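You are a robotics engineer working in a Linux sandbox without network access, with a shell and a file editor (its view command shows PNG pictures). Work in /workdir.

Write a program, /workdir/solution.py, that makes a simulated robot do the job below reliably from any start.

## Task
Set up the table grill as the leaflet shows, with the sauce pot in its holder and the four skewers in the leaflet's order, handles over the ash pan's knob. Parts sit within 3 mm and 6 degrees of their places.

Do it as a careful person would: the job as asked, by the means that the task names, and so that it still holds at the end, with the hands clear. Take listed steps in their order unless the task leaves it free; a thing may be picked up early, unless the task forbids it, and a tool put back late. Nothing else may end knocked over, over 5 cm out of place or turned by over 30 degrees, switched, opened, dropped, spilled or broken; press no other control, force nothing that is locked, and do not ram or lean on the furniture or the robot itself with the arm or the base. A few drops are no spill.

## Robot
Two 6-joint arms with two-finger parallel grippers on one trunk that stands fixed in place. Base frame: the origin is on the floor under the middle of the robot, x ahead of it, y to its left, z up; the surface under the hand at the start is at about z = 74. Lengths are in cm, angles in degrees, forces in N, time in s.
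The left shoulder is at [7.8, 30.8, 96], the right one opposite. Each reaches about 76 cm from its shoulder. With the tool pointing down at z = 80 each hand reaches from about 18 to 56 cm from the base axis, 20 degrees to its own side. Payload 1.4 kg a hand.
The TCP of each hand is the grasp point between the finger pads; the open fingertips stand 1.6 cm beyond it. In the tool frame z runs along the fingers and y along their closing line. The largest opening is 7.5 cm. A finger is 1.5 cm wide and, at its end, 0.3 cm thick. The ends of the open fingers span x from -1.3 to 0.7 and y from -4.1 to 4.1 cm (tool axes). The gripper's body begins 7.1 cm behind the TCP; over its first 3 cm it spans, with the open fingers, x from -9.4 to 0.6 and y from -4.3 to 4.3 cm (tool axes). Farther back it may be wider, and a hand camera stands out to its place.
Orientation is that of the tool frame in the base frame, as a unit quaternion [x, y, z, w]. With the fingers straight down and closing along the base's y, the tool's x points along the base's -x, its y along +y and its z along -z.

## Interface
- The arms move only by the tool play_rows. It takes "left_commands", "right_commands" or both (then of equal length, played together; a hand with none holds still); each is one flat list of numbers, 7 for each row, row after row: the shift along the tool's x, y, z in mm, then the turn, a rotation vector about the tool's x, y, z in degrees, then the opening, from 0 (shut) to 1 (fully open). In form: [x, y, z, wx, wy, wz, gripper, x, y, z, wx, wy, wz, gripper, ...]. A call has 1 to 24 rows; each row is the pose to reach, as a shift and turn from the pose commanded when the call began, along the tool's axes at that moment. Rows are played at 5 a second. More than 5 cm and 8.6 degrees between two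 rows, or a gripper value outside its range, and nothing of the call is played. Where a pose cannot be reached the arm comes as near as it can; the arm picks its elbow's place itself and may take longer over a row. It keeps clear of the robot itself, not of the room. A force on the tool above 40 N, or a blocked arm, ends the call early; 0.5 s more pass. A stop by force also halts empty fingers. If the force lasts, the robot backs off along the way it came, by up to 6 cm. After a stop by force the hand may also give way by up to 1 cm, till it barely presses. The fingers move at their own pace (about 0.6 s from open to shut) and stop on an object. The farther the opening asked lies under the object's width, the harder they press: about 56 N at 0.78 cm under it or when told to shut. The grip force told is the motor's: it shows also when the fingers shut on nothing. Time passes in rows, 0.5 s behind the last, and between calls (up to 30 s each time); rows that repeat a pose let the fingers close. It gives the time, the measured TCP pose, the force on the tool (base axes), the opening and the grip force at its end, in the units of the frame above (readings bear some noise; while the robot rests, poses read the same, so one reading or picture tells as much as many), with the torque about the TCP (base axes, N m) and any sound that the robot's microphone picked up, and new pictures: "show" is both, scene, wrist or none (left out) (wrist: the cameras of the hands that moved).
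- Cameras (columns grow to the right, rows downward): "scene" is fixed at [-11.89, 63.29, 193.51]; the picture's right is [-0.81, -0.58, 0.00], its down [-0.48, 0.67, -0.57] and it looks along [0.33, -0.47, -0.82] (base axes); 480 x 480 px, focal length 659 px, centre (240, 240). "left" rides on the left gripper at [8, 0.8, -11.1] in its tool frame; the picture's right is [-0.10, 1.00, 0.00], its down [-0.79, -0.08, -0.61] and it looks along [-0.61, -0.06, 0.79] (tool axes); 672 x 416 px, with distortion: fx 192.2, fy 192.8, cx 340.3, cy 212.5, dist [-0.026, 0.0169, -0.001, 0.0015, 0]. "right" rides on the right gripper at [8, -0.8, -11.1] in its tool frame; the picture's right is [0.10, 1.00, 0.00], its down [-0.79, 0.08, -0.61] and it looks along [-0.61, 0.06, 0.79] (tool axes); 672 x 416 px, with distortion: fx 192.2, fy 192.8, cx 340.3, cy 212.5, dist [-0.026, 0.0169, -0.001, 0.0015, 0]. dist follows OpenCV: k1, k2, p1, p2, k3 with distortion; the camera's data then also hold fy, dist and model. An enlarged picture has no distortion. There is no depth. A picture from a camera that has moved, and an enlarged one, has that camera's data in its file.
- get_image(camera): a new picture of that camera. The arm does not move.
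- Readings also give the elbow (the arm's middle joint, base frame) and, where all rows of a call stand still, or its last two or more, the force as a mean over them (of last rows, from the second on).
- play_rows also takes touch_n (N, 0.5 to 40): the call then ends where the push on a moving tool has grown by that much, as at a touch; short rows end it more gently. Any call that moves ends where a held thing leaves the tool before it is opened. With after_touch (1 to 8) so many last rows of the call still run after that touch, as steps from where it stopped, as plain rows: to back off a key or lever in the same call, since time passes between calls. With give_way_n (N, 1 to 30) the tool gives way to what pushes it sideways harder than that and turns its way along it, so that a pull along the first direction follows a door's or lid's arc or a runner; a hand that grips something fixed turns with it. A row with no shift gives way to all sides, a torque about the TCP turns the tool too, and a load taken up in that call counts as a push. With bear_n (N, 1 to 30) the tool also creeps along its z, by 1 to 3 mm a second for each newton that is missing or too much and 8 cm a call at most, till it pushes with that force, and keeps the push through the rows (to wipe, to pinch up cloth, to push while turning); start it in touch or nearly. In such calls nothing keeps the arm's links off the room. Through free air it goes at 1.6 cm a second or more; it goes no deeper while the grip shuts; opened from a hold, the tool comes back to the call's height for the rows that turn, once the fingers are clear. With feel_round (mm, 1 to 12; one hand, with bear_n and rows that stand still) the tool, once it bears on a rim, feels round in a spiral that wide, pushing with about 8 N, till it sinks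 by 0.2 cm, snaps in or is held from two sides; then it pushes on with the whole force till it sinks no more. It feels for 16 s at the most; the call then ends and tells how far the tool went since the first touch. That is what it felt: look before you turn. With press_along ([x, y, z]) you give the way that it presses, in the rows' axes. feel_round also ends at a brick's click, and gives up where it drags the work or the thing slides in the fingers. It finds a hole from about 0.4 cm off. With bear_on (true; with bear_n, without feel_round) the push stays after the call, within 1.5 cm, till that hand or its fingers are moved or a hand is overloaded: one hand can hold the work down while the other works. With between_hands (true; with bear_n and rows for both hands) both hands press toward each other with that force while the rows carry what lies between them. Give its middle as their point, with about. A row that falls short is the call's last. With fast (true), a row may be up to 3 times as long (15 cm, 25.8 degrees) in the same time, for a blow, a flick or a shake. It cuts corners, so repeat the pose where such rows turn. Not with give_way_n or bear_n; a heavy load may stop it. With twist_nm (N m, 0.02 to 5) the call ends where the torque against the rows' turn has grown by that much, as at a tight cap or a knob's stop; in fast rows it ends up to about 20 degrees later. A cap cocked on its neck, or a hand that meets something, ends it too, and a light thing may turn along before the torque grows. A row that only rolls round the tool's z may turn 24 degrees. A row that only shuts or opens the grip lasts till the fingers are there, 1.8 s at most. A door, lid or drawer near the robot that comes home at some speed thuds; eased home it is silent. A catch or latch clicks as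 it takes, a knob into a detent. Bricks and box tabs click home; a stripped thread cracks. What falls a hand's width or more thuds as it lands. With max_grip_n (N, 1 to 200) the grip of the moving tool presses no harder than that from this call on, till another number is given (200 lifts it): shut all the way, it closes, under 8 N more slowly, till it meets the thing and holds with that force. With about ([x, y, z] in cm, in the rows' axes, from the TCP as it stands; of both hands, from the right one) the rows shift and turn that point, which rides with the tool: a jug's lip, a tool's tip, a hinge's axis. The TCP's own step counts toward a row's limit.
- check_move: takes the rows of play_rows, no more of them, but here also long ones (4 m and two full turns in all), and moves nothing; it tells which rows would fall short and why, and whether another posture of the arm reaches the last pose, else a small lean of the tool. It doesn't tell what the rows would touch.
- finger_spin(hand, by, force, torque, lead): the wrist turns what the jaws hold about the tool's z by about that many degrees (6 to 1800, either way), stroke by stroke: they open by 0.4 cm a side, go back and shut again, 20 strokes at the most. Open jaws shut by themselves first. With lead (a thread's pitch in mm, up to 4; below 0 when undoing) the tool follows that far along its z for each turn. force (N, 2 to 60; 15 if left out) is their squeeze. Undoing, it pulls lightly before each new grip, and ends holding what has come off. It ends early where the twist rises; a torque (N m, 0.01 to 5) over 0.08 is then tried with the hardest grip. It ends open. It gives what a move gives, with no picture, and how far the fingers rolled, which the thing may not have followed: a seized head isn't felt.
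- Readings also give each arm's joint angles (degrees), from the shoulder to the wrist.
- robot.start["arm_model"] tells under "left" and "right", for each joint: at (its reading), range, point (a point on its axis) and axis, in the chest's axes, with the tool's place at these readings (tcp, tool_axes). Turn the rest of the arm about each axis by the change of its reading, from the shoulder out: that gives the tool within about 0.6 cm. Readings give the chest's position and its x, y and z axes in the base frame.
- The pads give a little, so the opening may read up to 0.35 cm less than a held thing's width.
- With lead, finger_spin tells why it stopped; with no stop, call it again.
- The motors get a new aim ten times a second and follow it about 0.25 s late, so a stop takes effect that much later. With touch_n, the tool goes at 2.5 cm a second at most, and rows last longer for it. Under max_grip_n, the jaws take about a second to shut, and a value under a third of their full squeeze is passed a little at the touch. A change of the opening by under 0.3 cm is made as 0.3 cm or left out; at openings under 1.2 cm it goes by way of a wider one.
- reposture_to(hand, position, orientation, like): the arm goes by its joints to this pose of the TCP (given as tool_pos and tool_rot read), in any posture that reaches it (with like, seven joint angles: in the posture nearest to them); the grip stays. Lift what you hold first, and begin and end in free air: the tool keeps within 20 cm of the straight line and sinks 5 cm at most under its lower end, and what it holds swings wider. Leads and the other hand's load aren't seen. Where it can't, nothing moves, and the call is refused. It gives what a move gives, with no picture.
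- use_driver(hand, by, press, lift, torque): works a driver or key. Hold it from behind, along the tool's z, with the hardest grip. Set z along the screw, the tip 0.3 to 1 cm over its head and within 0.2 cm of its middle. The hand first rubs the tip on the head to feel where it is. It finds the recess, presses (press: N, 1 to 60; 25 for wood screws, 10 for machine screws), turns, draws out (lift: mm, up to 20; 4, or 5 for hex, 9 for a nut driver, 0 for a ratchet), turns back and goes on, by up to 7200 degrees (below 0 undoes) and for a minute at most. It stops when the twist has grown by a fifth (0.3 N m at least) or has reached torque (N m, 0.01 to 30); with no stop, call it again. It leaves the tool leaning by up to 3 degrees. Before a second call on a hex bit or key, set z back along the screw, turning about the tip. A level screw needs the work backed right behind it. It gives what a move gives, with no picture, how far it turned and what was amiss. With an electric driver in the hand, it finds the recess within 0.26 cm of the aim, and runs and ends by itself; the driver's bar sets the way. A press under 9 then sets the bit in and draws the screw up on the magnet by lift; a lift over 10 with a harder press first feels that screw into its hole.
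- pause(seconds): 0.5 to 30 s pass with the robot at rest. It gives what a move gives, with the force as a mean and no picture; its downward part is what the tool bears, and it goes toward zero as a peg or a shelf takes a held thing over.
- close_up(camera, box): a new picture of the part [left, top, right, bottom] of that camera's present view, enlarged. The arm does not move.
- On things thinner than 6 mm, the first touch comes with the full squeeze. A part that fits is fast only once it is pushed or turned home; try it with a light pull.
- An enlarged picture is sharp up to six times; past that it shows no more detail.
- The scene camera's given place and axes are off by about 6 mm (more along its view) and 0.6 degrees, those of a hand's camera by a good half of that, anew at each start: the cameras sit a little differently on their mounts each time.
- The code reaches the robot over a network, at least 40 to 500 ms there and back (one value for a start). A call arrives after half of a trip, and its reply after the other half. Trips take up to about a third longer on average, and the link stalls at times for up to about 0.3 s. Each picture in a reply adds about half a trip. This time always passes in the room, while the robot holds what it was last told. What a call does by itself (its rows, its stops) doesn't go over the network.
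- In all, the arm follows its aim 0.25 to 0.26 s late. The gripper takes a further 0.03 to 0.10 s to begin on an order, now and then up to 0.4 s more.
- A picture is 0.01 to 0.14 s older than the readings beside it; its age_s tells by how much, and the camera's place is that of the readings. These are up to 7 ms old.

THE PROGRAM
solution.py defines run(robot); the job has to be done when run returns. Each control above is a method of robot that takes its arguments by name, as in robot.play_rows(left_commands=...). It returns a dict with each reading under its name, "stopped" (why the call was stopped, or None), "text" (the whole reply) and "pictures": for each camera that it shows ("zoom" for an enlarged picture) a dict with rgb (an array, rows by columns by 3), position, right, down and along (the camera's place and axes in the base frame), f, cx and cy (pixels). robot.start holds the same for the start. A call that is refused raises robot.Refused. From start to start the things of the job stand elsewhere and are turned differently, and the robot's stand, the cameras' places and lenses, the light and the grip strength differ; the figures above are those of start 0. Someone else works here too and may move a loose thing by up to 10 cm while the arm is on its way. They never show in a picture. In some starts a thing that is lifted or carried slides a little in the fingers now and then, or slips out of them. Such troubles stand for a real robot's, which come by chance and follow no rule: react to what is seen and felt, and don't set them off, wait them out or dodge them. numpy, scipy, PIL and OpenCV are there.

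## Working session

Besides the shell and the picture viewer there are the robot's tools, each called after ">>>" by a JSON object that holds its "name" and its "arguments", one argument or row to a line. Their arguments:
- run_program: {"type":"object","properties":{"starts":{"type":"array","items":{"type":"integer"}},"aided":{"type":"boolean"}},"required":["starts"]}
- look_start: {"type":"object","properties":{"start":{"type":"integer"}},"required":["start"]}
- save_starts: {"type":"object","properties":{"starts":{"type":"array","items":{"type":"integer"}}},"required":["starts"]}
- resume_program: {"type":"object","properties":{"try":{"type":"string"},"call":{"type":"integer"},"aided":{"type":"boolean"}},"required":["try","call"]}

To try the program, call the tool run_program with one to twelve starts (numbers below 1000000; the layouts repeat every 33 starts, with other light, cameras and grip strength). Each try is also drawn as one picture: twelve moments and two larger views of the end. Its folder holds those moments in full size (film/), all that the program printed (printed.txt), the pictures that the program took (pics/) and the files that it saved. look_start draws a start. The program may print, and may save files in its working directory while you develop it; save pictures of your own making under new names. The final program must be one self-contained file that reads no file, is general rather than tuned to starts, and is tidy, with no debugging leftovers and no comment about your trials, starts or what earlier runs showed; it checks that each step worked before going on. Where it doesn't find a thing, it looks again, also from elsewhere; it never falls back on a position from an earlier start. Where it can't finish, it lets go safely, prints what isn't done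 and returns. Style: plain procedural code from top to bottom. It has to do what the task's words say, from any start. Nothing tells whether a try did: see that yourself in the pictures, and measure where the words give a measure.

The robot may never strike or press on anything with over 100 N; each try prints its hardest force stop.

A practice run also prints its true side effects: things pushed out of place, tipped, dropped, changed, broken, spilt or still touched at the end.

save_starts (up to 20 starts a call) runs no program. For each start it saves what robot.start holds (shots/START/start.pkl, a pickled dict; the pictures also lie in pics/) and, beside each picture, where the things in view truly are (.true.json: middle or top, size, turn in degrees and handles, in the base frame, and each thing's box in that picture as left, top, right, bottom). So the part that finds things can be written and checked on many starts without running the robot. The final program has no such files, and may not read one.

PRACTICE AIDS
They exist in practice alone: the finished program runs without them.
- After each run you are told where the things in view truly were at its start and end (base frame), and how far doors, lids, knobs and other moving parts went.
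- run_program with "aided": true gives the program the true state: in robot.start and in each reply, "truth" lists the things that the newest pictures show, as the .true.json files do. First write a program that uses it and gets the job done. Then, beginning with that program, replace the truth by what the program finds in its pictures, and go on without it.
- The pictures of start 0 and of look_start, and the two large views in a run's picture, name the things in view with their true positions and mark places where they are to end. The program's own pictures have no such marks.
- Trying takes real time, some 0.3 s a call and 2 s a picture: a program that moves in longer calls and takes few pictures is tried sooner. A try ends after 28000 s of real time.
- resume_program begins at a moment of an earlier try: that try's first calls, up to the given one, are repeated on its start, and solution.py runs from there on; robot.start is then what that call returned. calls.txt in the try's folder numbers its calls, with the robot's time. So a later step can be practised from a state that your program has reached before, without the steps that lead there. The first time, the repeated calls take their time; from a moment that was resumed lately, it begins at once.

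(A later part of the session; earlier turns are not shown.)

```bash
cd /workdir && grep -v "  reach\|  register\|  locate\|  ease" runs/036_start218/trace.txt | cut -c1-210 | sed -n 1,400p | grep -n "" | sed -n 10,190p
```

```text
10:[34 108 214] look 2 r corr 0.16 0.4 *ash p 0.67/6055 
11:[34 108 214] home ash pan None 3.60 [0.28 0.05]
12:[37 114 219] look 3 r corr 0.09 0.3 *ash p 0.68/6835 
13:[37 114 219] home ash pan None 0 [0.05 0.03]
14:[38 117 221] closed ash pan 3.55 [-0.03  0.    0.02 -0.07  0.01  0.27]
15:[44 132 235] look 4 r corr 0.20 0.9 *ash p 0.72/6618 
16:[47 138 242] look 5 r corr 0.20 0.5 *ash p 0.72/6616 
17:[47 138 242] home None ash pan 1.20 [0.28 0.37]
18:[48 144 247]   down 0.50 0.09
19:[54 154 255] look 6 r corr 0.21 0.7 *ash p 0.68/5799 
20:[62 173 274] look 7 rl corr 0.90 1.5 *grill 0.72/11998 sausa 0.41/245 secon 0.50/431 peppe 0.50/268 
21:[66 181 280] look 8 rl corr 0.12 0.3 *grill 0.73/11168 
22:[66 181 280] home grill None 3.60 [0.03 0.1 ]
23:[70 188 286] look 9 rl corr 0.05 0.1 *grill 0.76/10401 
24:[70 188 286] home grill None 0 [0.06 0.15]
25:[71 191 288] closed grill 0.40 [ 0.05  0.02 -0.13 -0.23 -0.07 -0.05]
26:[72 196 293] drag 0 [ 2.14  1.18  0.25  1.65 -0.11 -7.65] lag [-1.4   0.92  0.07 -1.44 -1.62  7.8 ] -0.01 [3.1, -2.1, 1.1]
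27:[73 201 298] drag 1 [ 2.82  0.36  0.29  2.12 -0.03 -1.72] lag [-4.02  0.69  0.05 -1.07 -7.32  9.61] 1.38 [5.9, -7.5, 0.2]
28:[76 206 306] look 10 r corr 0.29 0.7 *grill 0.70/5624 
29:[76 206 306] drag 2 [ 2.06 -0.79  0.12  0.52  0.18  1.4 ] lag [ -5.62  -0.2   -0.05   1.25 -12.7    7.67] 6.08 [2.3, -8.3, -0.1]
30:[77 213 312] drag 3 [ 0.11 -0.2   0.17  0.36  0.    0.16] lag [ -5.69  -0.39  -0.14   1.49 -13.1    7.52] 8.06 [3.7, -8.0, -2.6]
31:[78 217 318] drag 4 [-0.35 -0.5   0.17 -0.04 -0.    0.78] lag [ -5.33  -0.78  -0.13   1.83 -12.13   6.8 ] 2.85 [3.4, -11.1, -2.3]
32:[81 222 325] look 11 r corr 0.15 0.2 *grill 0.76/5810 skewe 0.47/369 
33:[81 222 325] drag 5 [-0.67 -0.55  0.14 -0.45  0.12  0.83] lag [ -4.57  -1.06  -0.01   2.28 -10.27   5.94] -0.06 [1.0, -10.9, -1.3]
34:[82 227 329] drag 6 [-0.63 -0.63  0.02 -1.38 -0.02  0.74] lag [-3.96 -1.47  0.11  3.08 -8.55  5.35] -1.78 [-1.6, -10.8, -1.5]
35:[83 231 334] drag 7 [-0.7  -0.57 -0.09 -2.25 -0.02  0.66] lag [-3.27 -1.8   0.23  3.83 -6.96  4.84] -2.15 [-2.9, -10.5, -0.7]
36:[86 234 340] look 12 r corr 0.17 0.3 *grill 0.59/6171 skewe 0.46/328 
37:[86 234 340] drag 8 [-0.77 -0.62  0.16 -2.77  0.07  0.47] lag [-2.65 -2.2   0.31  4.41 -5.34  4.59] -2.15 [-6.1, -10.6, 0.1]
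38:[87 240 344] drag 9 [-0.94  0.    0.17 -2.81 -0.05  1.37] lag [-1.88 -2.08  0.39  4.37 -3.61  3.3 ] -2.29 [-3.2, -6.4, -2.0]
39:[90 244 352] look 13 r corr 0.14 0.3 *grill 0.59/6147 skewe 0.37/341 grate 0.35/3027 pot 0.34/219 maize 0.37/233 
40:[96 256 360] look 14 r corr 0.14 0.4 *grill 0.77/6144 grate 0.43/6512 
41:[96 256 360] done ash pan None
42:[96 256 360] STATE ash pan
43:[96 256 362] plan 1 [ 42.76 -17.66  74.     0.     0.   -58.12] []
44:[96 256 362] bring ash pan 0.18 right 1 True
45:[103 279 377] look 15 r corr 0.52 0.9 *ash p 0.67/5795 
46:[106 285 382] look 16 r corr 0.06 0.2 *ash p 0.70/6144 
47:[106 285 382] home ash pan None 3.60 [0.17 0.33]
48:[111 299 394] look 17 r corr 0.02 0.1 *ash p 0.71/6875 
49:[111 299 394] home ash pan None 0 [0.11 0.02]
50:[112 302 395] closed ash pan 3.55 [ 0.05  0.09 -0.   -0.33  0.03  0.09]
51:[122 326 426] look 18 rl corr 0.43 1.0 *grill 0.73/7317 *ash p 0.74/9458 skewe 0.37/512 secon 0.49/372 peppe 0.44/774  | ash pan true [ -0.3  -15.48  12.4 ] err [-0.    0.02  0.06] yaw 0.1 tilt 1 est 0.6
52:[127 338 438] look 19 rl corr 0.09 0.4 *grill 0.80/5288 *ash p 0.75/8758 maize 0.50/418  | ash pan true [ -0.03 -15.42   5.3 ] err [0.05 0.06 0.02] yaw -0.0 tilt 0 est 0.5
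53:[127 338 438] home grill ash pan 2.50 [0.19 0.09]
54:[133 352 453] look 20 rl corr 0.05 0.1 *grill 0.79/5335 *ash p 0.73/8815 peppe 0.49/383  | ash pan true [ -0.1  -15.72   3.3 ] err [ 0.02  0.04 -0.06] yaw 0.0 tilt 0 est 0.1
55:[133 352 453] home grill ash pan 0.40 [0.17 0.06]
56:[137 359 462] look 21 rl corr 0.06 0.2 *grill 0.78/5539 *ash p 0.74/7515  | ash pan true [  0.01 -13.22   3.1 ] err [0.02 0.06 0.03] yaw -0.1 tilt 0 est 0.2
57:[137 359 462] home grill ash pan 0.40 [0.23 0.09]
58:[142 368 475] look 22 rl corr 0.09 0.3 *grill 0.81/7732 *ash p 0.76/6131  | ash pan true [-0.11 -6.03  3.2 ] err [ 0.12 -0.01 -0.01] yaw -0.0 tilt 1 est 0.6
59:[142 368 475] home grill ash pan 0.40 [0.2  0.11]
60:[150 384 490] look 23 rl corr 0.09 0.2 *grill 0.83/8316 *ash p 0.72/6566  | ash pan true [-0.09 -5.81  2.8 ] err [0.07 0.03 0.  ] yaw -0.0 tilt 0 est 0.0
61:[150 384 490] done ash pan [-0.02 -3.64  0.    0.03]
62:[150 384 490] STATE ash pan
63:[155 394 497] look 24 rl corr 0.04 0.1 *grill 0.82/9523 *ash p 0.75/5963 peppe 0.37/274 chees 0.49/330  | ash pan true [-0.09 -5.81  2.8 ] err [0.07 0.02 0.  ] yaw 0.0 tilt 0 est 0.0
64:[160 403 505] look 25 rl corr 0.04 0.3 *grill 0.80/6359 
65:[160 403 505] home grill None 0 [0.3  0.11]
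66:[165 414 515] look 26 rl corr 0.03 0.3 *grill 0.79/6587 *ash p 0.77/5354  | ash pan true [ 0.1  -2.19  2.8 ] err [0.09 0.04 0.01] yaw -0.2 tilt 0 est 0.0
67:[165 414 515] push 0.50 -0.00 [ 0.18 -6.51  1.41  0.   -0.   -0.16]
68:[166 421 519] done ash pan [ 0.19 -0.01  0.01  0.16]
69:[166 421 519] STATE ash pan
70:[166 421 519] STATE grate
71:[166 421 519] bring grate 3.19 right 5 True
72:[172 440 534] look 27 r corr 0.42 0.6 *grate 0.58/15454 
73:[177 454 544] look 28 r corr 0.11 0.3 *grate 0.87/16236 
74:[177 454 544] home grate None 3.60 [0.09 0.19]
75:[182 468 555] look 29 r corr 0.11 0.3 *grate 0.84/17789 
76:[182 468 555] home grate None 0 [0.03 0.03]
77:[183 472 556] closed grate 0.78 [-0.01 -0.02  0.    0.22  0.14 -0.11]
78:[192 500 591] look 30 rl corr 0.36 0.8 *grill 0.67/5060 skewe 0.45/824 *grate 0.73/23633 peppe 0.49/688  | grate true [ -1.06 -11.3   13.1 ] err [-0.05  0.1   0.13] yaw -0.0 tilt 3 est 3.0
79:[199 521 616] look 31 rl corr 0.14 0.3 *grill 0.71/2803 *grate 0.77/22979 sausa 0.49/526 peppe 0.47/769  | grate true [ 0.12 -0.22 11.7 ] err [-0.01  0.09  0.1 ] yaw -0.0 tilt 0 est 0.6
80:[199 521 616] home grill grate 5.60 [0.17 0.09]
81:[203 529 629] look 32 rl corr 0.07 0.1 *grill 0.76/6318 *grate 0.82/22299 sausa 0.48/622 peppe 0.46/836  | grate true [ 0.03 -0.17  9.9 ] err [0.1  0.07 0.06] yaw 0.2 tilt 0 est 0.1
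82:[203 529 629] home grill grate 3.60 [0.21 0.22]
83:[209 544 646]   SLID grate [0.71 0.92 0.84 0.6 ] [ 0.6   0.01  0.56 -0.16 24.05  0.26]
84:[209 544 646] look 33 rl corr 0.15 0.2 *grill 0.78/7711 *grate 0.96/2677 peppe 0.49/384  | grate true [0.05 0.05 6.5 ] err [-0.66  0.15 -0.43] yaw 0.2 tilt 0 est 24.1
85:[209 544 646] home grill grate 0.35 [1.41 4.03]
86:[216 564 672]   SLID grate [0.37 0.72 0.49 0.55] [ 0.65  0.   -0.   -0.04 22.55  0.18]
87:[216 564 673] look 34 rl corr 0.21 0.8 *grill 0.60/2339 ash p 0.28/352 *grate 0.97/3255  | grate true [ 0.17 -0.14  7.2 ] err [-1.07 -0.37 -0.98] yaw -0.2 tilt 6 est 23.9
88:[216 564 673] home grill grate 0.35 [1.76 3.85]
89:[216 564 673] TROUBLE the right arm does not reach far enough 
90:[218 574 681] STATE grate
91:[218 574 682] bring grate inf left 0 True
92:[218 574 682] TROUBLE the grate cannot be brought to its place 
93:[219 580 688] TROUBLE there is no room to set the grate down 
94:[219 580 688] STATE grate
95:[219 580 688] bring grate 2.88 right 5 True
96:[220 580 689] TEXT ['right hand out of reach, approached as far as the arm can: row 2 (row 2: joint 6 at its end (1 is at the shoulder); short by 1.2 cm and 1.0 degrees)']
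97:[224 585 698]   SLID grate [0.25 0.61 0.68 0.54] [ 0.04 -0.   -0.03  0.2  17.91  0.03]
98:[224 585 699] look 35 rl corr 0.43 0.5 *grill 0.77/5783 *grate 0.71/19355  | grate true [-0.71  0.16 17.5 ] err [0.09 0.07 0.11] yaw -0.8 tilt 7 est 6.9
99:[231 606 718]   RIVAL grate [0.48 0.48 0.48 0.48] [ 2.23  0.13 -0.18 -0.01  0.91 -0.6 ]
100:[231 606 719]   SLID grate [0.49 0.41 0.46 0.56] [ 0.89  0.01  1.99 -0.    6.67  0.04]
101:[231 606 720] look 36 rl corr 0.14 0.5 *grill 0.42/7819 ash p 0.38/2618 *grate 0.67/13966 peppe 0.47/719 
102:[231 606 720] home grill grate 5.60 [3.87 3.32]
103:[231 606 720] TROUBLE the right arm does not reach far enough 
104:[233 616 728] TROUBLE there is no room to set the grate down 
105:[233 616 728] STATE grate
106:[233 616 728] bring grate 2.88 right 5 True
107:[238 625 743]   SLID grate [0.27 0.53 0.42 0.5 ] [-0.02  0.    0.71  0.   17.88  0.01]
108:[238 625 744] look 37 rl corr 0.44 0.6 *grill 0.60/5095 *grate 0.53/18831 peppe 0.48/762  | grate true [ -0.61 -11.33  14.  ] err [ 1.06 -0.01  0.27] yaw -0.1 tilt 15 est 17.1
109:[246 651 767]   RIVAL grate [0.53 0.53 0.53 0.53] [ 1.69  0.3  -0.09 -0.26  0.08 -0.5 ]
110:[246 651 769]   RIVAL grate [0.5  0.5  0.49 0.45] [ 0.55 -0.92 -0.42 -0.06 -0.33  0.35]
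111:[246 651 770] look 38 rl corr 1.39 0.9 *grill 0.43/6622 ash p 0.30/1421 *grate 0.52/16915 peppe 0.46/384 
112:[246 651 770] home grill grate 5.60 [3.48 1.04]
113:[250 661 782]   SLID grate [0.46 0.4  0.51 0.43] [-0.28  0.   -0.64 -0.22  1.98  0.18]
114:[250 661 783]   RIVAL grate [0.54 0.54 0.51 0.53] [-0.93  0.39 -0.66  1.39 -0.17 -1.09]
115:[250 661 784] look 39 rl corr 1.01 1.5 *grill 0.47/5702 *grate 0.51/18658 peppe 0.44/617 
116:[250 661 784] home grill grate 5.60 [2.27 1.59]
117:[255 674 801] look 40 rl corr 1.06 2.0 *grill 0.41/6897 *grate 0.33/19150 sausa 0.39/614 maize 0.41/823 peppe 0.44/813 chees 0.42/673 
118:[255 674 804] TROUBLE the grill is not seen where it was 
119:[257 687 814] TROUBLE there is no room to set the grate down 
120:[257 687 814] STATE grate
121:[257 687 814] bring grate 2.88 right 5 True
122:[262 697 827]   SLID grate [0.27 0.48 0.45 0.47] [-0.08  0.    0.89  0.17 17.43 -0.28]
123:[262 697 828] look 41 rl corr 1.34 3.8 *grill 0.51/5167 *grate 0.54/18774 pot 0.45/814 peppe 0.42/513  | grate true [ -0.8  -10.29  16.3 ] err [ 1.68 -0.26 -0.56] yaw -0.1 tilt 13 est 12.2
124:[269 718 848]   SLID grate [0.5  0.57 0.44 0.47] [ 1.44 -0.01  1.46  0.35 10.03 -0.66]
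125:[269 718 851] look 42 rl corr 0.88 2.4 *grill 0.36/8410 *grate 0.70/18658 peppe 0.37/646 
126:[269 718 853] TROUBLE the grill is not seen where it was 
127:[271 732 863] TROUBLE there is no room to set the grate down 
128:[271 732 863] STATE grate
129:[271 732 863] bring grate 2.88 right 5 True
130:[276 741 877] look 43 rl corr 0.83 1.6 *grill 0.55/5689 ash p 0.12/2343 *grate 0.33/22290 sausa 0.48/428 peppe 0.42/565 
131:[283 763 897] look 44 rl corr 0.54 0.6 *grill 0.46/4229 ash p 0.22/2371 skewe 0.48/1789 *grate 0.37/21234 pot 0.27/584 sausa 0.48/656 peppe 0.41/855 
132:[283 763 897] home grill grate 5.60 [0.32 0.48]
133:[288 773 907]   SLID grate [0.39 0.4  0.61 0.43] [ 0.99 -0.06  1.98  0.66 10.99 -0.95]
134:[288 773 908] look 45 rl corr 0.15 0.1 *grill 0.43/5926 ash p 0.16/2158 *grate 0.73/19721 pot 0.40/567 sausa 0.44/622 maize 0.50/1112 peppe 0.39/824  | grate true [-1.58 -0.13 10.4 ] err [ 0.98  0.28 -0.8 ] yaw
135:[288 773 908] home grill grate 5.60 [0.77 3.95]
136:[295 791 925]   RIVAL grate [0.68 0.69 0.73 0.62] [-1.76  0.02  0.11 -0.3  -0.04  0.26]
137:[295 791 926] look 46 rl corr 0.19 0.7 *grill 0.54/3627 ash p 0.27/1846 *grate 0.72/22316 pot 0.41/466 sausa 0.48/621 peppe 0.41/830 
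138:[295 791 926] home grill grate 5.60 [1.89 0.16]
139:[300 804 939]   SLID grate [0.44 0.52 0.61 0.74] [ 0.15 -0.01  0.06 -0.07 -0.57  0.36]
140:[300 804 940] look 47 rl corr 0.16 1.0 *grill 0.53/4055 ash p 0.24/1723 *grate 0.75/21775 sausa 0.46/669 peppe 0.42/863  | grate true [-0.45  0.   11.9 ] err [0.52 0.04 0.02] yaw -0.3 tilt 2 est 1.6
141:[300 804 940] home grill grate 5.60 [0.13 0.43]
142:[304 813 951] look 48 rl corr 0.05 0.3 *grill 0.51/4811 ash p 0.22/1682 *grate 0.76/22016 sausa 0.44/650 peppe 0.44/848  | grate true [-0.09  0.6  10.6 ] err [-0.05 -1.21  0.02] yaw -0.2 tilt 2 est 2.6
143:[304 813 951] home grill grate 3.60 [0.65 1.09]
144:[305 813 955] TEXT ['stopped in row 10 (right hand): the held thing left the tool; the commanded pose is now the measured one']
145:[305 819 955] TROUBLE the grate has slipped out of the fingers 
146:[307 826 959] STATE grate
147:[313 840 973] STATE grate
148:[318 852 985] look 49 rl corr 0.40 0.3 *grill 0.63/10855 *ash p 0.21/1480 *grate 0.76/12010 peppe 0.44/292  | ash pan true [ 0.15 -2.11  2.8 ] err [ 0.26 -0.03  0.01] yaw 0.2 tilt 0 est 0.0 | grate true [ 0.39 
149:[318 852 985] inspected ash p [0.42 0.01 0.01 0.16] grate [-0.37  0.21  0.07  0.21]
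150:[318 852 985] STATE grate
151:[318 852 985] bring grate 0.00 right 1 True
152:[324 868 997] look 50 rl corr 0.59 0.6 ash p 0.30/2111 *grate 0.75/15140 
153:[328 876 1003] look 51 rl corr 0.06 0.1 ash p 0.17/1751 *grate 0.76/16095 
154:[328 876 1003] home grate None 3.60 [0.17 0.06]
155:[333 887 1012] look 52 rl corr 0.04 0.1 ash p 0.17/1740 *grate 0.77/15795 
156:[333 887 1012] home grate None 0 [0.14 0.03]
157:[334 890 1014] closed grate 0.78 [-0.13  0.04  0.02 -0.13 -0.05  0.09]
158:[344 920 1050] look 53 rl corr 0.46 0.6 *grill 0.64/7938 ash p 0.29/3922 *grate 0.56/19691 skewe 0.46/474 peppe 0.48/555 
159:[350 938 1069]   SLID grate [0.61 0.68 0.52 0.59] [ 0.08 -0.17  0.2   0.13 -0.92  0.42]
160:[350 938 1070] look 54 rl corr 0.23 0.4 *grill 0.60/4752 ash p 0.20/3310 *grate 0.72/19468 peppe 0.44/404  | grate true [ 0.25  0.4  11.7 ] err [-0.12 -0.69  0.05] yaw -0.6 tilt 2 est 0.9
161:[350 938 1070] home grill grate 5.60 [0.43 0.16]
162:[354 945 1079] look 55 rl corr 0.07 0.2 *grill 0.63/5294 ash p 0.32/3209 *grate 0.73/19995 peppe 0.47/392  | grate true [ 0.41  0.07 11.6 ] err [-0.28 -0.05 -0.  ] yaw -0.3 tilt 1 est 0.9
163:[354 945 1079] home grill grate 5.60 [0.16 0.28]
164:[358 953 1089] look 56 rl corr 0.13 0.2 *grill 0.70/7273 ash p 0.37/3120 *grate 0.73/18769 peppe 0.47/392  | grate true [0.41 0.07 9.7 ] err [-0.25 -0.12  0.07] yaw 0.2 tilt 1 est 0.6
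165:[358 953 1089] home grill grate 3.60 [0.19 0.08]
166:[363 964 1105] look 57 rl corr 0.12 0.2 *grill 0.74/6885 ash p 0.38/2922 *grate 0.74/15681 peppe 0.48/392  | grate true [ 0.44 -0.07  6.4 ] err [-0.19  0.1   0.02] yaw -0.0 tilt 1 est 0.7
167:[363 964 1105] home grill grate 0.35 [0.26 0.21]
168:[369 978 1124] look 58 rl corr 0.07 0.1 *grill 0.73/7135 ash p 0.38/2851 *grate 0.74/16158 leafl 0.50/314 peppe 0.49/392  | grate true [ 0.44 -0.07  6.4 ] err [-0.13  0.17 -0.04] yaw -0.0 tilt 1 est 0.7
169:[369 978 1124] home grill grate 0.35 [0.33 0.28]
170:[375 992 1144] look 59 rl corr 0.08 0.1 *grill 0.72/7073 ash p 0.38/3052 *grate 0.74/15598 peppe 0.47/412  | grate true [0.41 0.07 6.4 ] err [-0.13 -0.09  0.03] yaw -0.1 tilt 1 est 0.6
171:[375 992 1144] home grill grate 0.35 [0.3 0.2]
172:[381 1005 1166] look 60 rl corr 0.04 0.0 *grill 0.72/6778 ash p 0.42/2690 *grate 0.73/16024 peppe 0.48/404  | grate true [0.37 0.21 6.5 ] err [-0.08 -0.36 -0.01] yaw 0.0 tilt 0 est 0.6
173:[381 1005 1166] home grill grate 0.35 [0.33 0.13]
174:[388 1018 1181] look 61 rl corr 0.35 0.2 *grill 0.49/9137 ash p 0.38/2228 *grate 0.42/14476 peppe 0.48/404  | grate true [0.37 0.21 6.2 ] err [-0.33 -0.4   0.05] yaw 0.2 tilt 0 est 1.1
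175:[388 1018 1181] done grate [ 0.04 -0.19  0.08  1.13]
176:[388 1018 1181] STATE grate
177:[394 1036 1198] look 62 rl corr 0.46 0.6 *grill 0.63/10922 *ash p 0.31/1611 *grate 0.76/11922 peppe 0.45/288  | ash pan true [ 0.24 -2.16  2.8 ] err [0.18 0.03 0.01] yaw 0.2 tilt 0 est 0.0 | grate true [0.37 0.
178:[394 1036 1198] inspected ash p [0.42 0.01 0.01 0.16] grate [-0.27 -0.18  0.1   0.32]
179:[394 1036 1198] STATE grate
180:[400 1053 1214] look 63 rl corr 0.37 0.6 ash p 0.21/1858 *grate 0.73/14964 peppe 0.49/396 
181:[404 1061 1224] look 64 rl corr 0.05 0.1 ash p 0.31/1845 *grate 0.75/15806 peppe 0.48/408 
182:[404 1061 1224] home grate None 3.60 [0.19 0.1 ]
183:[409 1072 1236] look 65 rl corr 0.08 0.1 ash p 0.31/2022 *grate 0.76/15808 peppe 0.49/392 
184:[409 1072 1236] home grate None 0 [0.1  0.05]
185:[410 1075 1240] closed grate 0.78 [ 0.07  0.06  0.05 -0.03 -0.02  0.14]
186:[419 1095 1271] look 66 rl corr 0.12 0.2 *grill 0.70/8260 ash p 0.32/2420 *grate 0.72/17541 sausa 0.49/244 peppe 0.49/401  | grate true [-0.   -0.03  6.2 ] err [0.1  0.07 0.09] yaw 0.2 tilt 0 est 0.1
187:[419 1095 1271] done grate [0.1  0.04 0.12 0.2 ]
188:[419 1095 1271] STATE grate
189:[425 1112 1286] look 67 rl corr 0.14 0.4 *grill 0.63/11137 *ash p 0.35/1673 *grate 0.74/11966 peppe 0.48/301  | ash pan true [ 0.24 -2.16  2.8 ] err [0.18 0.03 0.01] yaw 0.2 tilt 0 est 0.0 | grate true [-0.   -
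190:[425 1112 1286] inspected ash p [0.42 0.01 0.01 0.16] grate [-0.    0.04  0.07  0.16]
```

```bash
cd /workdir/dev && cat lib.py | head -60; cat show2.py | head -50; sed -n 120,214p ../src/d_fit.py
```

```text
from base import *
import glob as _g
for _f in sorted(_g.glob('/workdir/src/*.py')): exec(compile(open(_f).read(),_f,'exec'))
from mot1 import true_poses,overlay,start_truth
VERB=[]
def TRACE(*a): VERB.append(' '.join(('%.2f'%x if isinstance(x,(float,np.floating)) else str(x)) for x in a))
def TRACE_LOOK(*a): pass
def TRACE_SAVE(*a): pass
def TRACE_STATE(*a): pass
def revive(v):
    for p in v['pictures']:
        if p['rgb'].ndim<3: p['rgb']=cv2.imdecode(p['rgb'],1)
        t=p['rgb'].astype(np.float32);p['tones']=[cv2.GaussianBlur(t,(0,0),s) for s in (0.8,1.6,3.2)]
    return v
def rd(run,s): return glob.glob(f'/workdir/runs/{int(run):03d}_*{s}')[0] if not os.path.exists(f'/workdir/runs/{int(run):03d}_start{s}') else f'/workdir/runs/{int(run):03d}_start{s}'
import os
def load_look(run,s,n):
    st,v,tr=pickle.load(open(rd(run,s)+f"/look{n}.pkl","rb"));v["more"]=[revive(w) for w in v.get("more",[])];return SimpleNamespace(**{'unsure':set(),'handled':set(),**st}),revive(v),tr
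def load_views(run,s,tag='survey'):
    st,vs,tr=pickle.load(open(rd(run,s)+f'/{tag}.pkl','rb'));return SimpleNamespace(**{'unsure':set(),'handled':set(),**st}),[[revive(v) for v in x] for x in vs]
def draw(job,v,scale=1):
    return [np.ascontiguousarray(overlay(p,v['tool']@p['mount'],[(SHAPES[n],where(job,n)) for n in job.place],scale,[(v['cover'],v['tool'])])) for p in v['pictures']]
from lib import *
run,s=sys.argv[1:3];ims=[];lab=[]
for n in sys.argv[3:]:
    job,v,tr=load_look(run,int(s),n.rstrip('rw'));k=0 if 'w' in n else 1
    ims.append(v['pictures'][k]['rgb'][::-1,::-1,::-1] if 'r' in n else draw(job,v)[k][::-1,::-1]);lab.append(n)
mont(ims,2,'/workdir/view/a.png',1,lab)
            now = poses[b] if a is None else inv(poses[a]) @ poses[b]
            J = np.zeros((6, len(g)))
            J[:, slot[b]] = np.eye(6)
            if a is not None:
                back = inv(now)
                J[:3, slot[a]] = -np.c_[back[:3, :3], np.radians(np.cross(back[:3, 3], back[:3, :3].T).T)]
                J[3:, slot[a]] = -np.c_[np.zeros((3, 3)), back[:3, :3]]
            J /= np.array(sigma)[:, None]
            H += J.T @ J
            g += J.T @ (to_six(inv(now) @ T) / sigma)
        for k, (picture, eye, name, shape, cover) in enumerate(sightings):
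            camera = poses[eye] @ picture["mount"]
            if turn % 4 == 0:
                shown[k] = edges_in_view(picture, camera, shape, poses[name], [(s, poses[n]) for s, n in cover])
            if len(shown[k]) < 5:
                continue
            V = inv(camera) @ poses[name]
            seen, pixels, runs, lengths = edge_lines(picture, V, shape, shown[k])
            scale = picture["f"] / np.maximum(seen[:, 2], 2.0)
            reach = float(np.clip(spread * np.median(scale), 1.0, 24.0))
            offset, worth = find_edges(picture, pixels, runs, reach)
            across = runs[:, ::-1] * [1, -1]
            pull = np.c_[across, -np.sum(across * seen[:, :2], 1) / np.maximum(seen[:, 2], 2.0)] * scale[:, None]
            own, back = pull @ V[:3, :3], -pull @ picture["mount"][:3, :3].T
            J = np.c_[own, np.radians(np.cross(shape["points"][shown[k]], own)),
                      back, np.radians(np.cross(carry(picture["mount"], seen), back))]
            weight = worth * lengths / scale / 4 / ((0.3 + 0.25 * reach) ** 2 + (0.06 * scale) ** 2)
            both = np.r_[slot[name], slot[eye]]
            H[np.ix_(both, both)] += J.T @ (J * weight[:, None])
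            g[both] += J.T @ (weight * offset)
            matched[name] = matched.get(name, 0) + np.array([worth @ lengths, lengths.sum()])
        step = np.linalg.solve(H, g)
        for name in names:
            poses[name] = poses[name] @ from_six(step[slot[name]])
    return poses, {name: (m[0] / m[1], m[1]) for name, m in matched.items()}


def edge_maps(picture, level):
    """For eight directions of an edge, how much of such an edge lies at or near each pixel."""
    if ("maps", level) not in picture:
        tone, stride = picture["tones"][level], 2 ** level
        gx, gy = (cv2.Sobel(tone, cv2.CV_32F, a, b)[::stride, ::stride] * stride / 4 for a, b in ((1, 0), (0, 1)))
        light = tone[::stride, ::stride].mean(2) + 25
        maps = []
        for angle in np.arange(8) * np.pi / 8:
            c, s = np.float32(np.cos(angle)), np.float32(np.sin(angle))
            g = np.maximum(np.linalg.norm(gy * c - gx * s, axis=2) - np.linalg.norm(gx * c + gy * s, axis=2), 0) / light
            g = g ** 2 / (g ** 2 + 0.15 ** 2)
            maps.append(g - 0.5 * cv2.GaussianBlur(g, (0, 0), 4))
        picture["maps", level] = np.pad(maps, ((0, 0), (1, 1), (1, 1)))
    return picture["maps", level]


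def edge_scores(picture, level, seen, runs):
    """The edge maps' values under points in the camera's axes, which run in the given directions."""
    maps = edge_maps(picture, level)
    pixels = project(picture, seen)
    along = runs[..., :2] * seen[..., 2:] - seen[..., :2] * runs[..., 2:]
    bins = np.rint(np.arctan2(along[..., 1], along[..., 0]) * 8 / np.pi).astype(int) % 8
    cells = np.clip(np.rint(pixels / 2 ** level + 1), 0, np.array(maps.shape[:0:-1]) - 1).astype(int)
    return maps[bins, cells[..., 1], cells[..., 0]]


# Mean and spread of brightness, red over green and green over blue (logarithms), against the table's wood.
COLOURS = {"red": (-0.9, 0.65, -0.05, 0.55, 0.22, 0.12), "steel": (0.0, -0.19, -0.21, 0.45, 0.07, 0.08),
           "brown": (-0.85, 0.14, -0.08, 0.4, 0.07, 0.07), "black": (-1.0, -0.06, -0.13, 0.35, 0.07, 0.08),
           "blue": (-1.0, -0.5, -0.6, 0.4, 0.25, 0.17), "handle": (-0.38, 0.32, 0.06, 0.3, 0.08, 0.08),
           "yellow": (-0.05, 0.05, 0.7, 0.4, 0.12, 0.28), "cream": (0.25, -0.13, -0.12, 0.3, 0.07, 0.08),
           "green": (-0.8, -0.48, 0.38, 0.55, 0.18, 0.22), "paper": (0.05, -0.09, -0.16, 0.3, 0.06, 0.06),
           "wood": (-0.15, 0.0, 0.0, 0.35, 0.045, 0.055)}


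def tints(rgb):
    return np.log(rgb + 8) @ np.array([[1 / 3, 1, 0], [1 / 3, -1, 1], [1 / 3, 0, -1]], np.float32)


def likeness(tint, colour):
    model = np.array(COLOURS[colour], np.float32)
    return np.exp(-0.5 * np.sum(((tint - model[:3]) / model[3:]) ** 2, -1))


def colour_maps(picture, wood):
    """For each colour, how surely each pixel has it, at half the picture's size and with a blank border."""
    if "colours" not in picture:
        tint = tints(picture["tones"][0][::2, ::2]) - wood
        like = np.array([likeness(tint, colour) for colour in COLOURS])
        sure = like / (like + like[-1] + 0.03)
        sure[-1] = like[-1] / (like[-1] + 0.1)
        picture["colours"] = np.pad(sure, ((0, 0), (1, 1), (1, 1)))
    return picture["colours"]


def colour_scores(picture, maps, seen, colours):
    cells = np.clip(project(picture, seen) / 2 + 1.5, 0, np.array(maps.shape[:0:-1]) - 1).astype(int)
    return maps[colours, cells[..., 1], cells[..., 0]]
```

```bash
cd /workdir/dev && ./py show2.py 036 218 32 33 33r 34 2>&1 | tail -5
```

```text
(no output)
```

View /workdir/view/a.png

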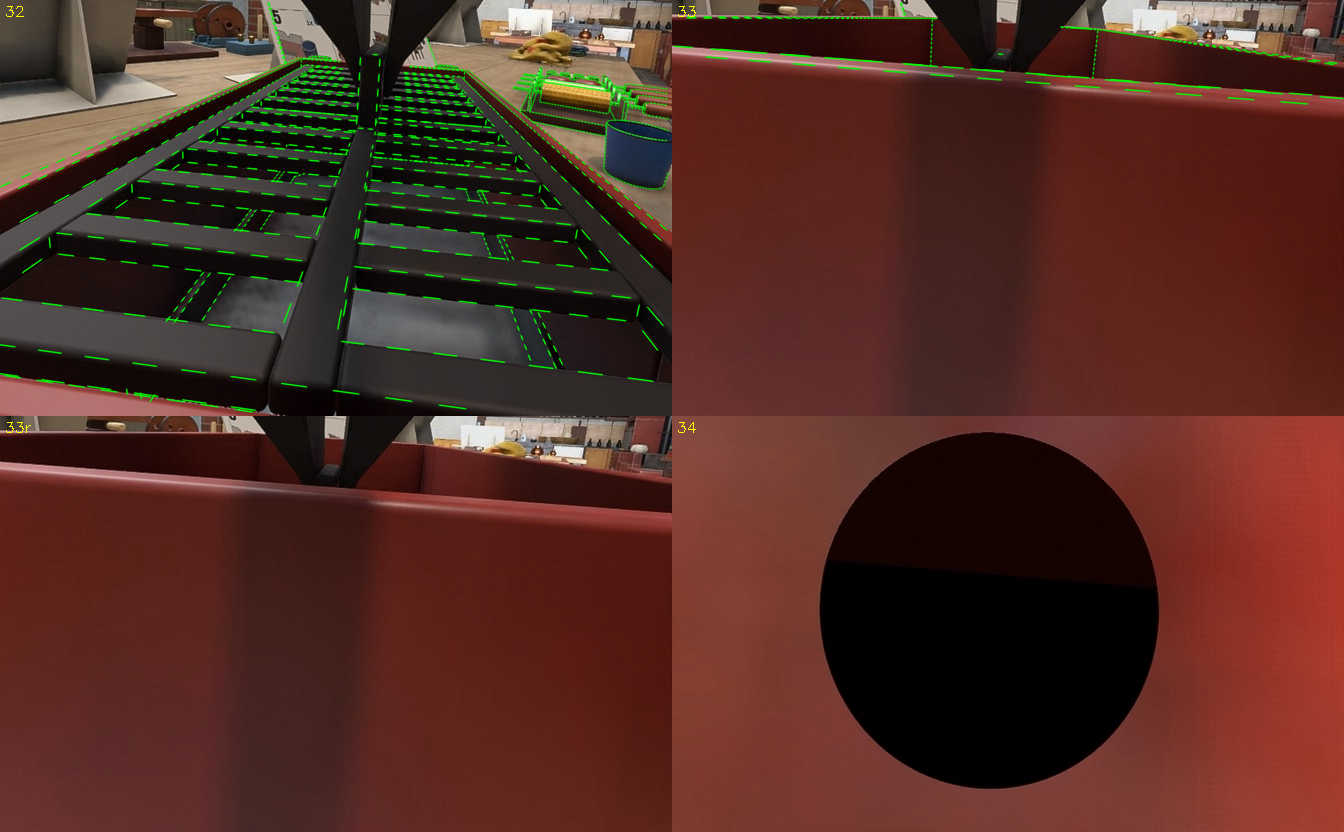

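```bash
cd /workdir/dev && cat trace.py | head -90; sed -n 1,60p ../src/d_fit.py | head -75
```

```text
# development only
import pickle as _pk, time as _tm, sys as _sys, copy as _cp
_sys.path.insert(0,'/workdir/dev')
np.set_printoptions(precision=2,suppress=True,linewidth=220)
_T0=_tm.time(); _N=[0]; _TRUTH={}; _CALLS=[0]; _JOB=[None]
def TRACE(*a):
    t=_JOB[0].reply['t'] if _JOB[0] else 0
    open('trace.txt','a').write('[%d %.0f %.0f] '%(_CALLS[0],t,_tm.time()-_T0)+' '.join(('%.2f'%x if isinstance(x,(float,np.floating)) else str(x)) for x in a)+'\n')
class _Spy:
    def __init__(s,r): s.r=r; s.start=r.start; s.Refused=r.Refused
    def __getattr__(s,k):
        def f(**kw):
            _CALLS[0]+=1; r=getattr(s.r,k)(**kw)
            if r.get('truth') is not None and k=='get_image': _TRUTH['now']=r['truth'] if _TRUTH.get('fresh',1) else _TRUTH['now']+[t for t in r['truth'] if t not in _TRUTH['now']]; _TRUTH['fresh']=0
            if k=='play_rows': _TRUTH['fresh']=1
            if r.get('sound'): TRACE('SOUND',r['sound'])
            elif k=='play_rows':
                extra=[l for l in r['text'].split('\n') if l and not l.startswith(('stops so far','t:','left_','right_','chest','left joints allow','right joints allow'))]
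                if extra: TRACE('TEXT',extra)
            return r
        return f
def TRACE_START(job): job.robot=_Spy(job.robot); _JOB[0]=job
def _slim(v): return {**v,'pictures':[{k:x for k,x in p.items() if k in('rgb','f','centre','mount','size')} for p in v['pictures']]}
def _state(job): return {k:_cp.deepcopy(v) for k,v in vars(job).items() if k not in('robot','reply','lens')}|{'reply':{k:v for k,v in job.reply.items() if k not in('pictures',)},'lens':{h:{k:p[k] for k in('f','centre','size')} for h,p in job.lens.items()}}
def TRACE_SAVE(tag,job,views):
    _pk.dump((_state(job),[[_slim(v) for v in vs] for vs in views],_TRUTH.get('now')),open(f'{tag}.pkl','wb'))
def TRACE_STATE(job,tag): _pk.dump(_state(job),open(f'state_{_CALLS[0]}.pkl','wb')); TRACE('STATE',tag)
def TRACE_LOOK(job,views,shares,focus):
    view=views[0]
    from mot1 import true_poses
    _N[0]+=1; o=''
    tr=_TRUTH.get('now')
    if tr:
        W=true_poses(tr); ref=[n for n in focus if n in W and n not in RAILS and job.on[n] not in SIDE]; ref.sort(key=lambda n:n!='grill')
        for n in focus:
            for t in tr:
                if ref and n!=ref[0]:
                    for m,T in true_poses([t]).items():
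                        if (m==n or (m in RAILS and n in RAILS)):
                            X=inv(W[ref[0]])@T; Y=inv(where(job,ref[0]))@where(job,n)
                            mid=np.r_[SHAPES[n]['middle'],1]; c=(inv(W[ref[0]])@np.r_[t['centre'],1])[:3]; d=(Y@mid)[:3]-c
                            if np.linalg.norm(d)<2.5: o+=f' | {n} true {c} err {d} yaw {(yaw_of(Y)-yaw_of(X)+90)%180-90:.1f} tilt {t["tilt"]} est {np.degrees(np.arccos(min(1,Y[2,2]))):.1f}'
    TRACE('look',_N[0],''.join(v['hand'][0] for v in views),'corr %.2f %.1f'%gap(view['guess'],view['tool']),' '.join('%s%s %.2f/%d'%('*'*(n in focus),n[:5],*shares[n]) for n in shares if n in focus or (shares[n][0]<0.5 and shares[n][1]>200)),o)
    st=_state(job); vs=[_slim(v) for v in views]
    for p in [p for v in vs for p in v['pictures']]: p['rgb']=cv2.imencode('.jpg',p['rgb'],[1,95])[1]
    v=vs[0]; v['more']=vs[1:]
    _pk.dump((st,v,tr),open(f'look{_N[0]}.pkl','wb'))
def TRACE_RESUME(job):
    import os
    if job.reply['t']>1 and os.path.exists('/workdir/dev/resume.pkl'):
        st=_pk.load(open('/workdir/dev/resume.pkl','rb'))
        for k,v in st.items():
            if k not in('reply',): setattr(job,k,v)
# ---------------------------------------------------------------- fitting shapes to the edges in pictures

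def given_pose(shot):
    u, _, v = np.linalg.svd(np.c_[shot["right"], shot["down"], shot["along"]])
    return pose(u @ v, shot["position"])


def prepare(shot, mount):
    """A picture without distortion, with its lens, its camera's pose on the tool and a pyramid for edge search."""
    rgb, f, cx, cy = shot["rgb"], shot["f"], shot["cx"] - 0.5, shot["cy"] - 0.5
    if "dist" in shot:
        lens, f = np.array([[f, 0, cx], [0, shot["fy"], cy], [0, 0, 1]]), 1.1 * f
        ideal = np.array([[f, 0, cx], [0, f, cy], [0, 0, 1]])
        grid = cv2.initUndistortRectifyMap(lens, np.array(shot["dist"]), None, ideal, rgb.shape[1::-1], cv2.CV_32FC1)
        rgb = cv2.remap(rgb, *grid, cv2.INTER_LINEAR, borderMode=cv2.BORDER_REPLICATE)
    tone = rgb.astype(np.float32)
    return {"rgb": rgb, "f": f, "centre": np.array([cx, cy]), "mount": mount, "size": np.array(rgb.shape[1::-1]),
            "tones": [cv2.GaussianBlur(tone, (0, 0), s) for s in (0.8, 1.6, 3.2)]}


def project(picture, seen):
    """Pixels of points given in the camera's axes."""
    return picture["f"] * seen[..., :2] / np.maximum(seen[..., 2:], 0.5) + picture["centre"]


def in_frame(picture, seen, border=3):
    pixels = project(picture, seen)
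    return (seen[..., 2] > 1.5) & np.all((pixels > border) & (pixels < picture["size"] - 1 - border), -1)


def sample(image, pixels):
    grid = pixels.reshape(-1, pixels.shape[-2], 2).astype(np.float32)
    parts = [cv2.remap(image, grid[i:i + 30000], None, cv2.INTER_LINEAR, borderMode=cv2.BORDER_REPLICATE)
             for i in range(0, len(grid), 30000)]
    return np.concatenate(parts).reshape(pixels.shape[:-1] + image.shape[2:])


def hidden(eye, points, blockers, slack=0.08):
    """Which points are hidden from the eye by one of the (shape, pose) pairs."""
    result = np.zeros(len(points), bool)
    rays = points - eye
    lengths = np.linalg.norm(rays, axis=1)
    for shape, T in blockers:
        middle = carry(T, shape["middle"]) - eye
        reach = np.clip(rays @ middle / lengths ** 2, 0, 1)
        near = np.flatnonzero(~result & (np.linalg.norm(rays * reach[:, None] - middle, axis=1) < shape["radius"]))
        if len(near):
            planes = shape["planes"].astype(np.float32)
            start = planes[:, :3] @ carry(inv(T), eye).astype(np.float32) + planes[:, 3] + 0.01
            rate = (rays[near] @ T[:3, :3]).astype(np.float32) @ planes[:, :3].T
            rate[np.abs(rate) < 1e-6] = 1e-6
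            t = -start / rate
            enter = np.maximum.reduceat(np.where(rate < 0, t, 0), shape["starts"], 1)
            leave = np.minimum.reduceat(np.where(rate > 0, t, 1), shape["starts"], 1)
            result[near] = np.any(enter < np.minimum(leave, 1 - slack / lengths[near, None]), 1)
    return result


def edges_in_view(picture, camera, shape, T, blockers):
    """Indices of the shape's edge points that the picture should show."""
```

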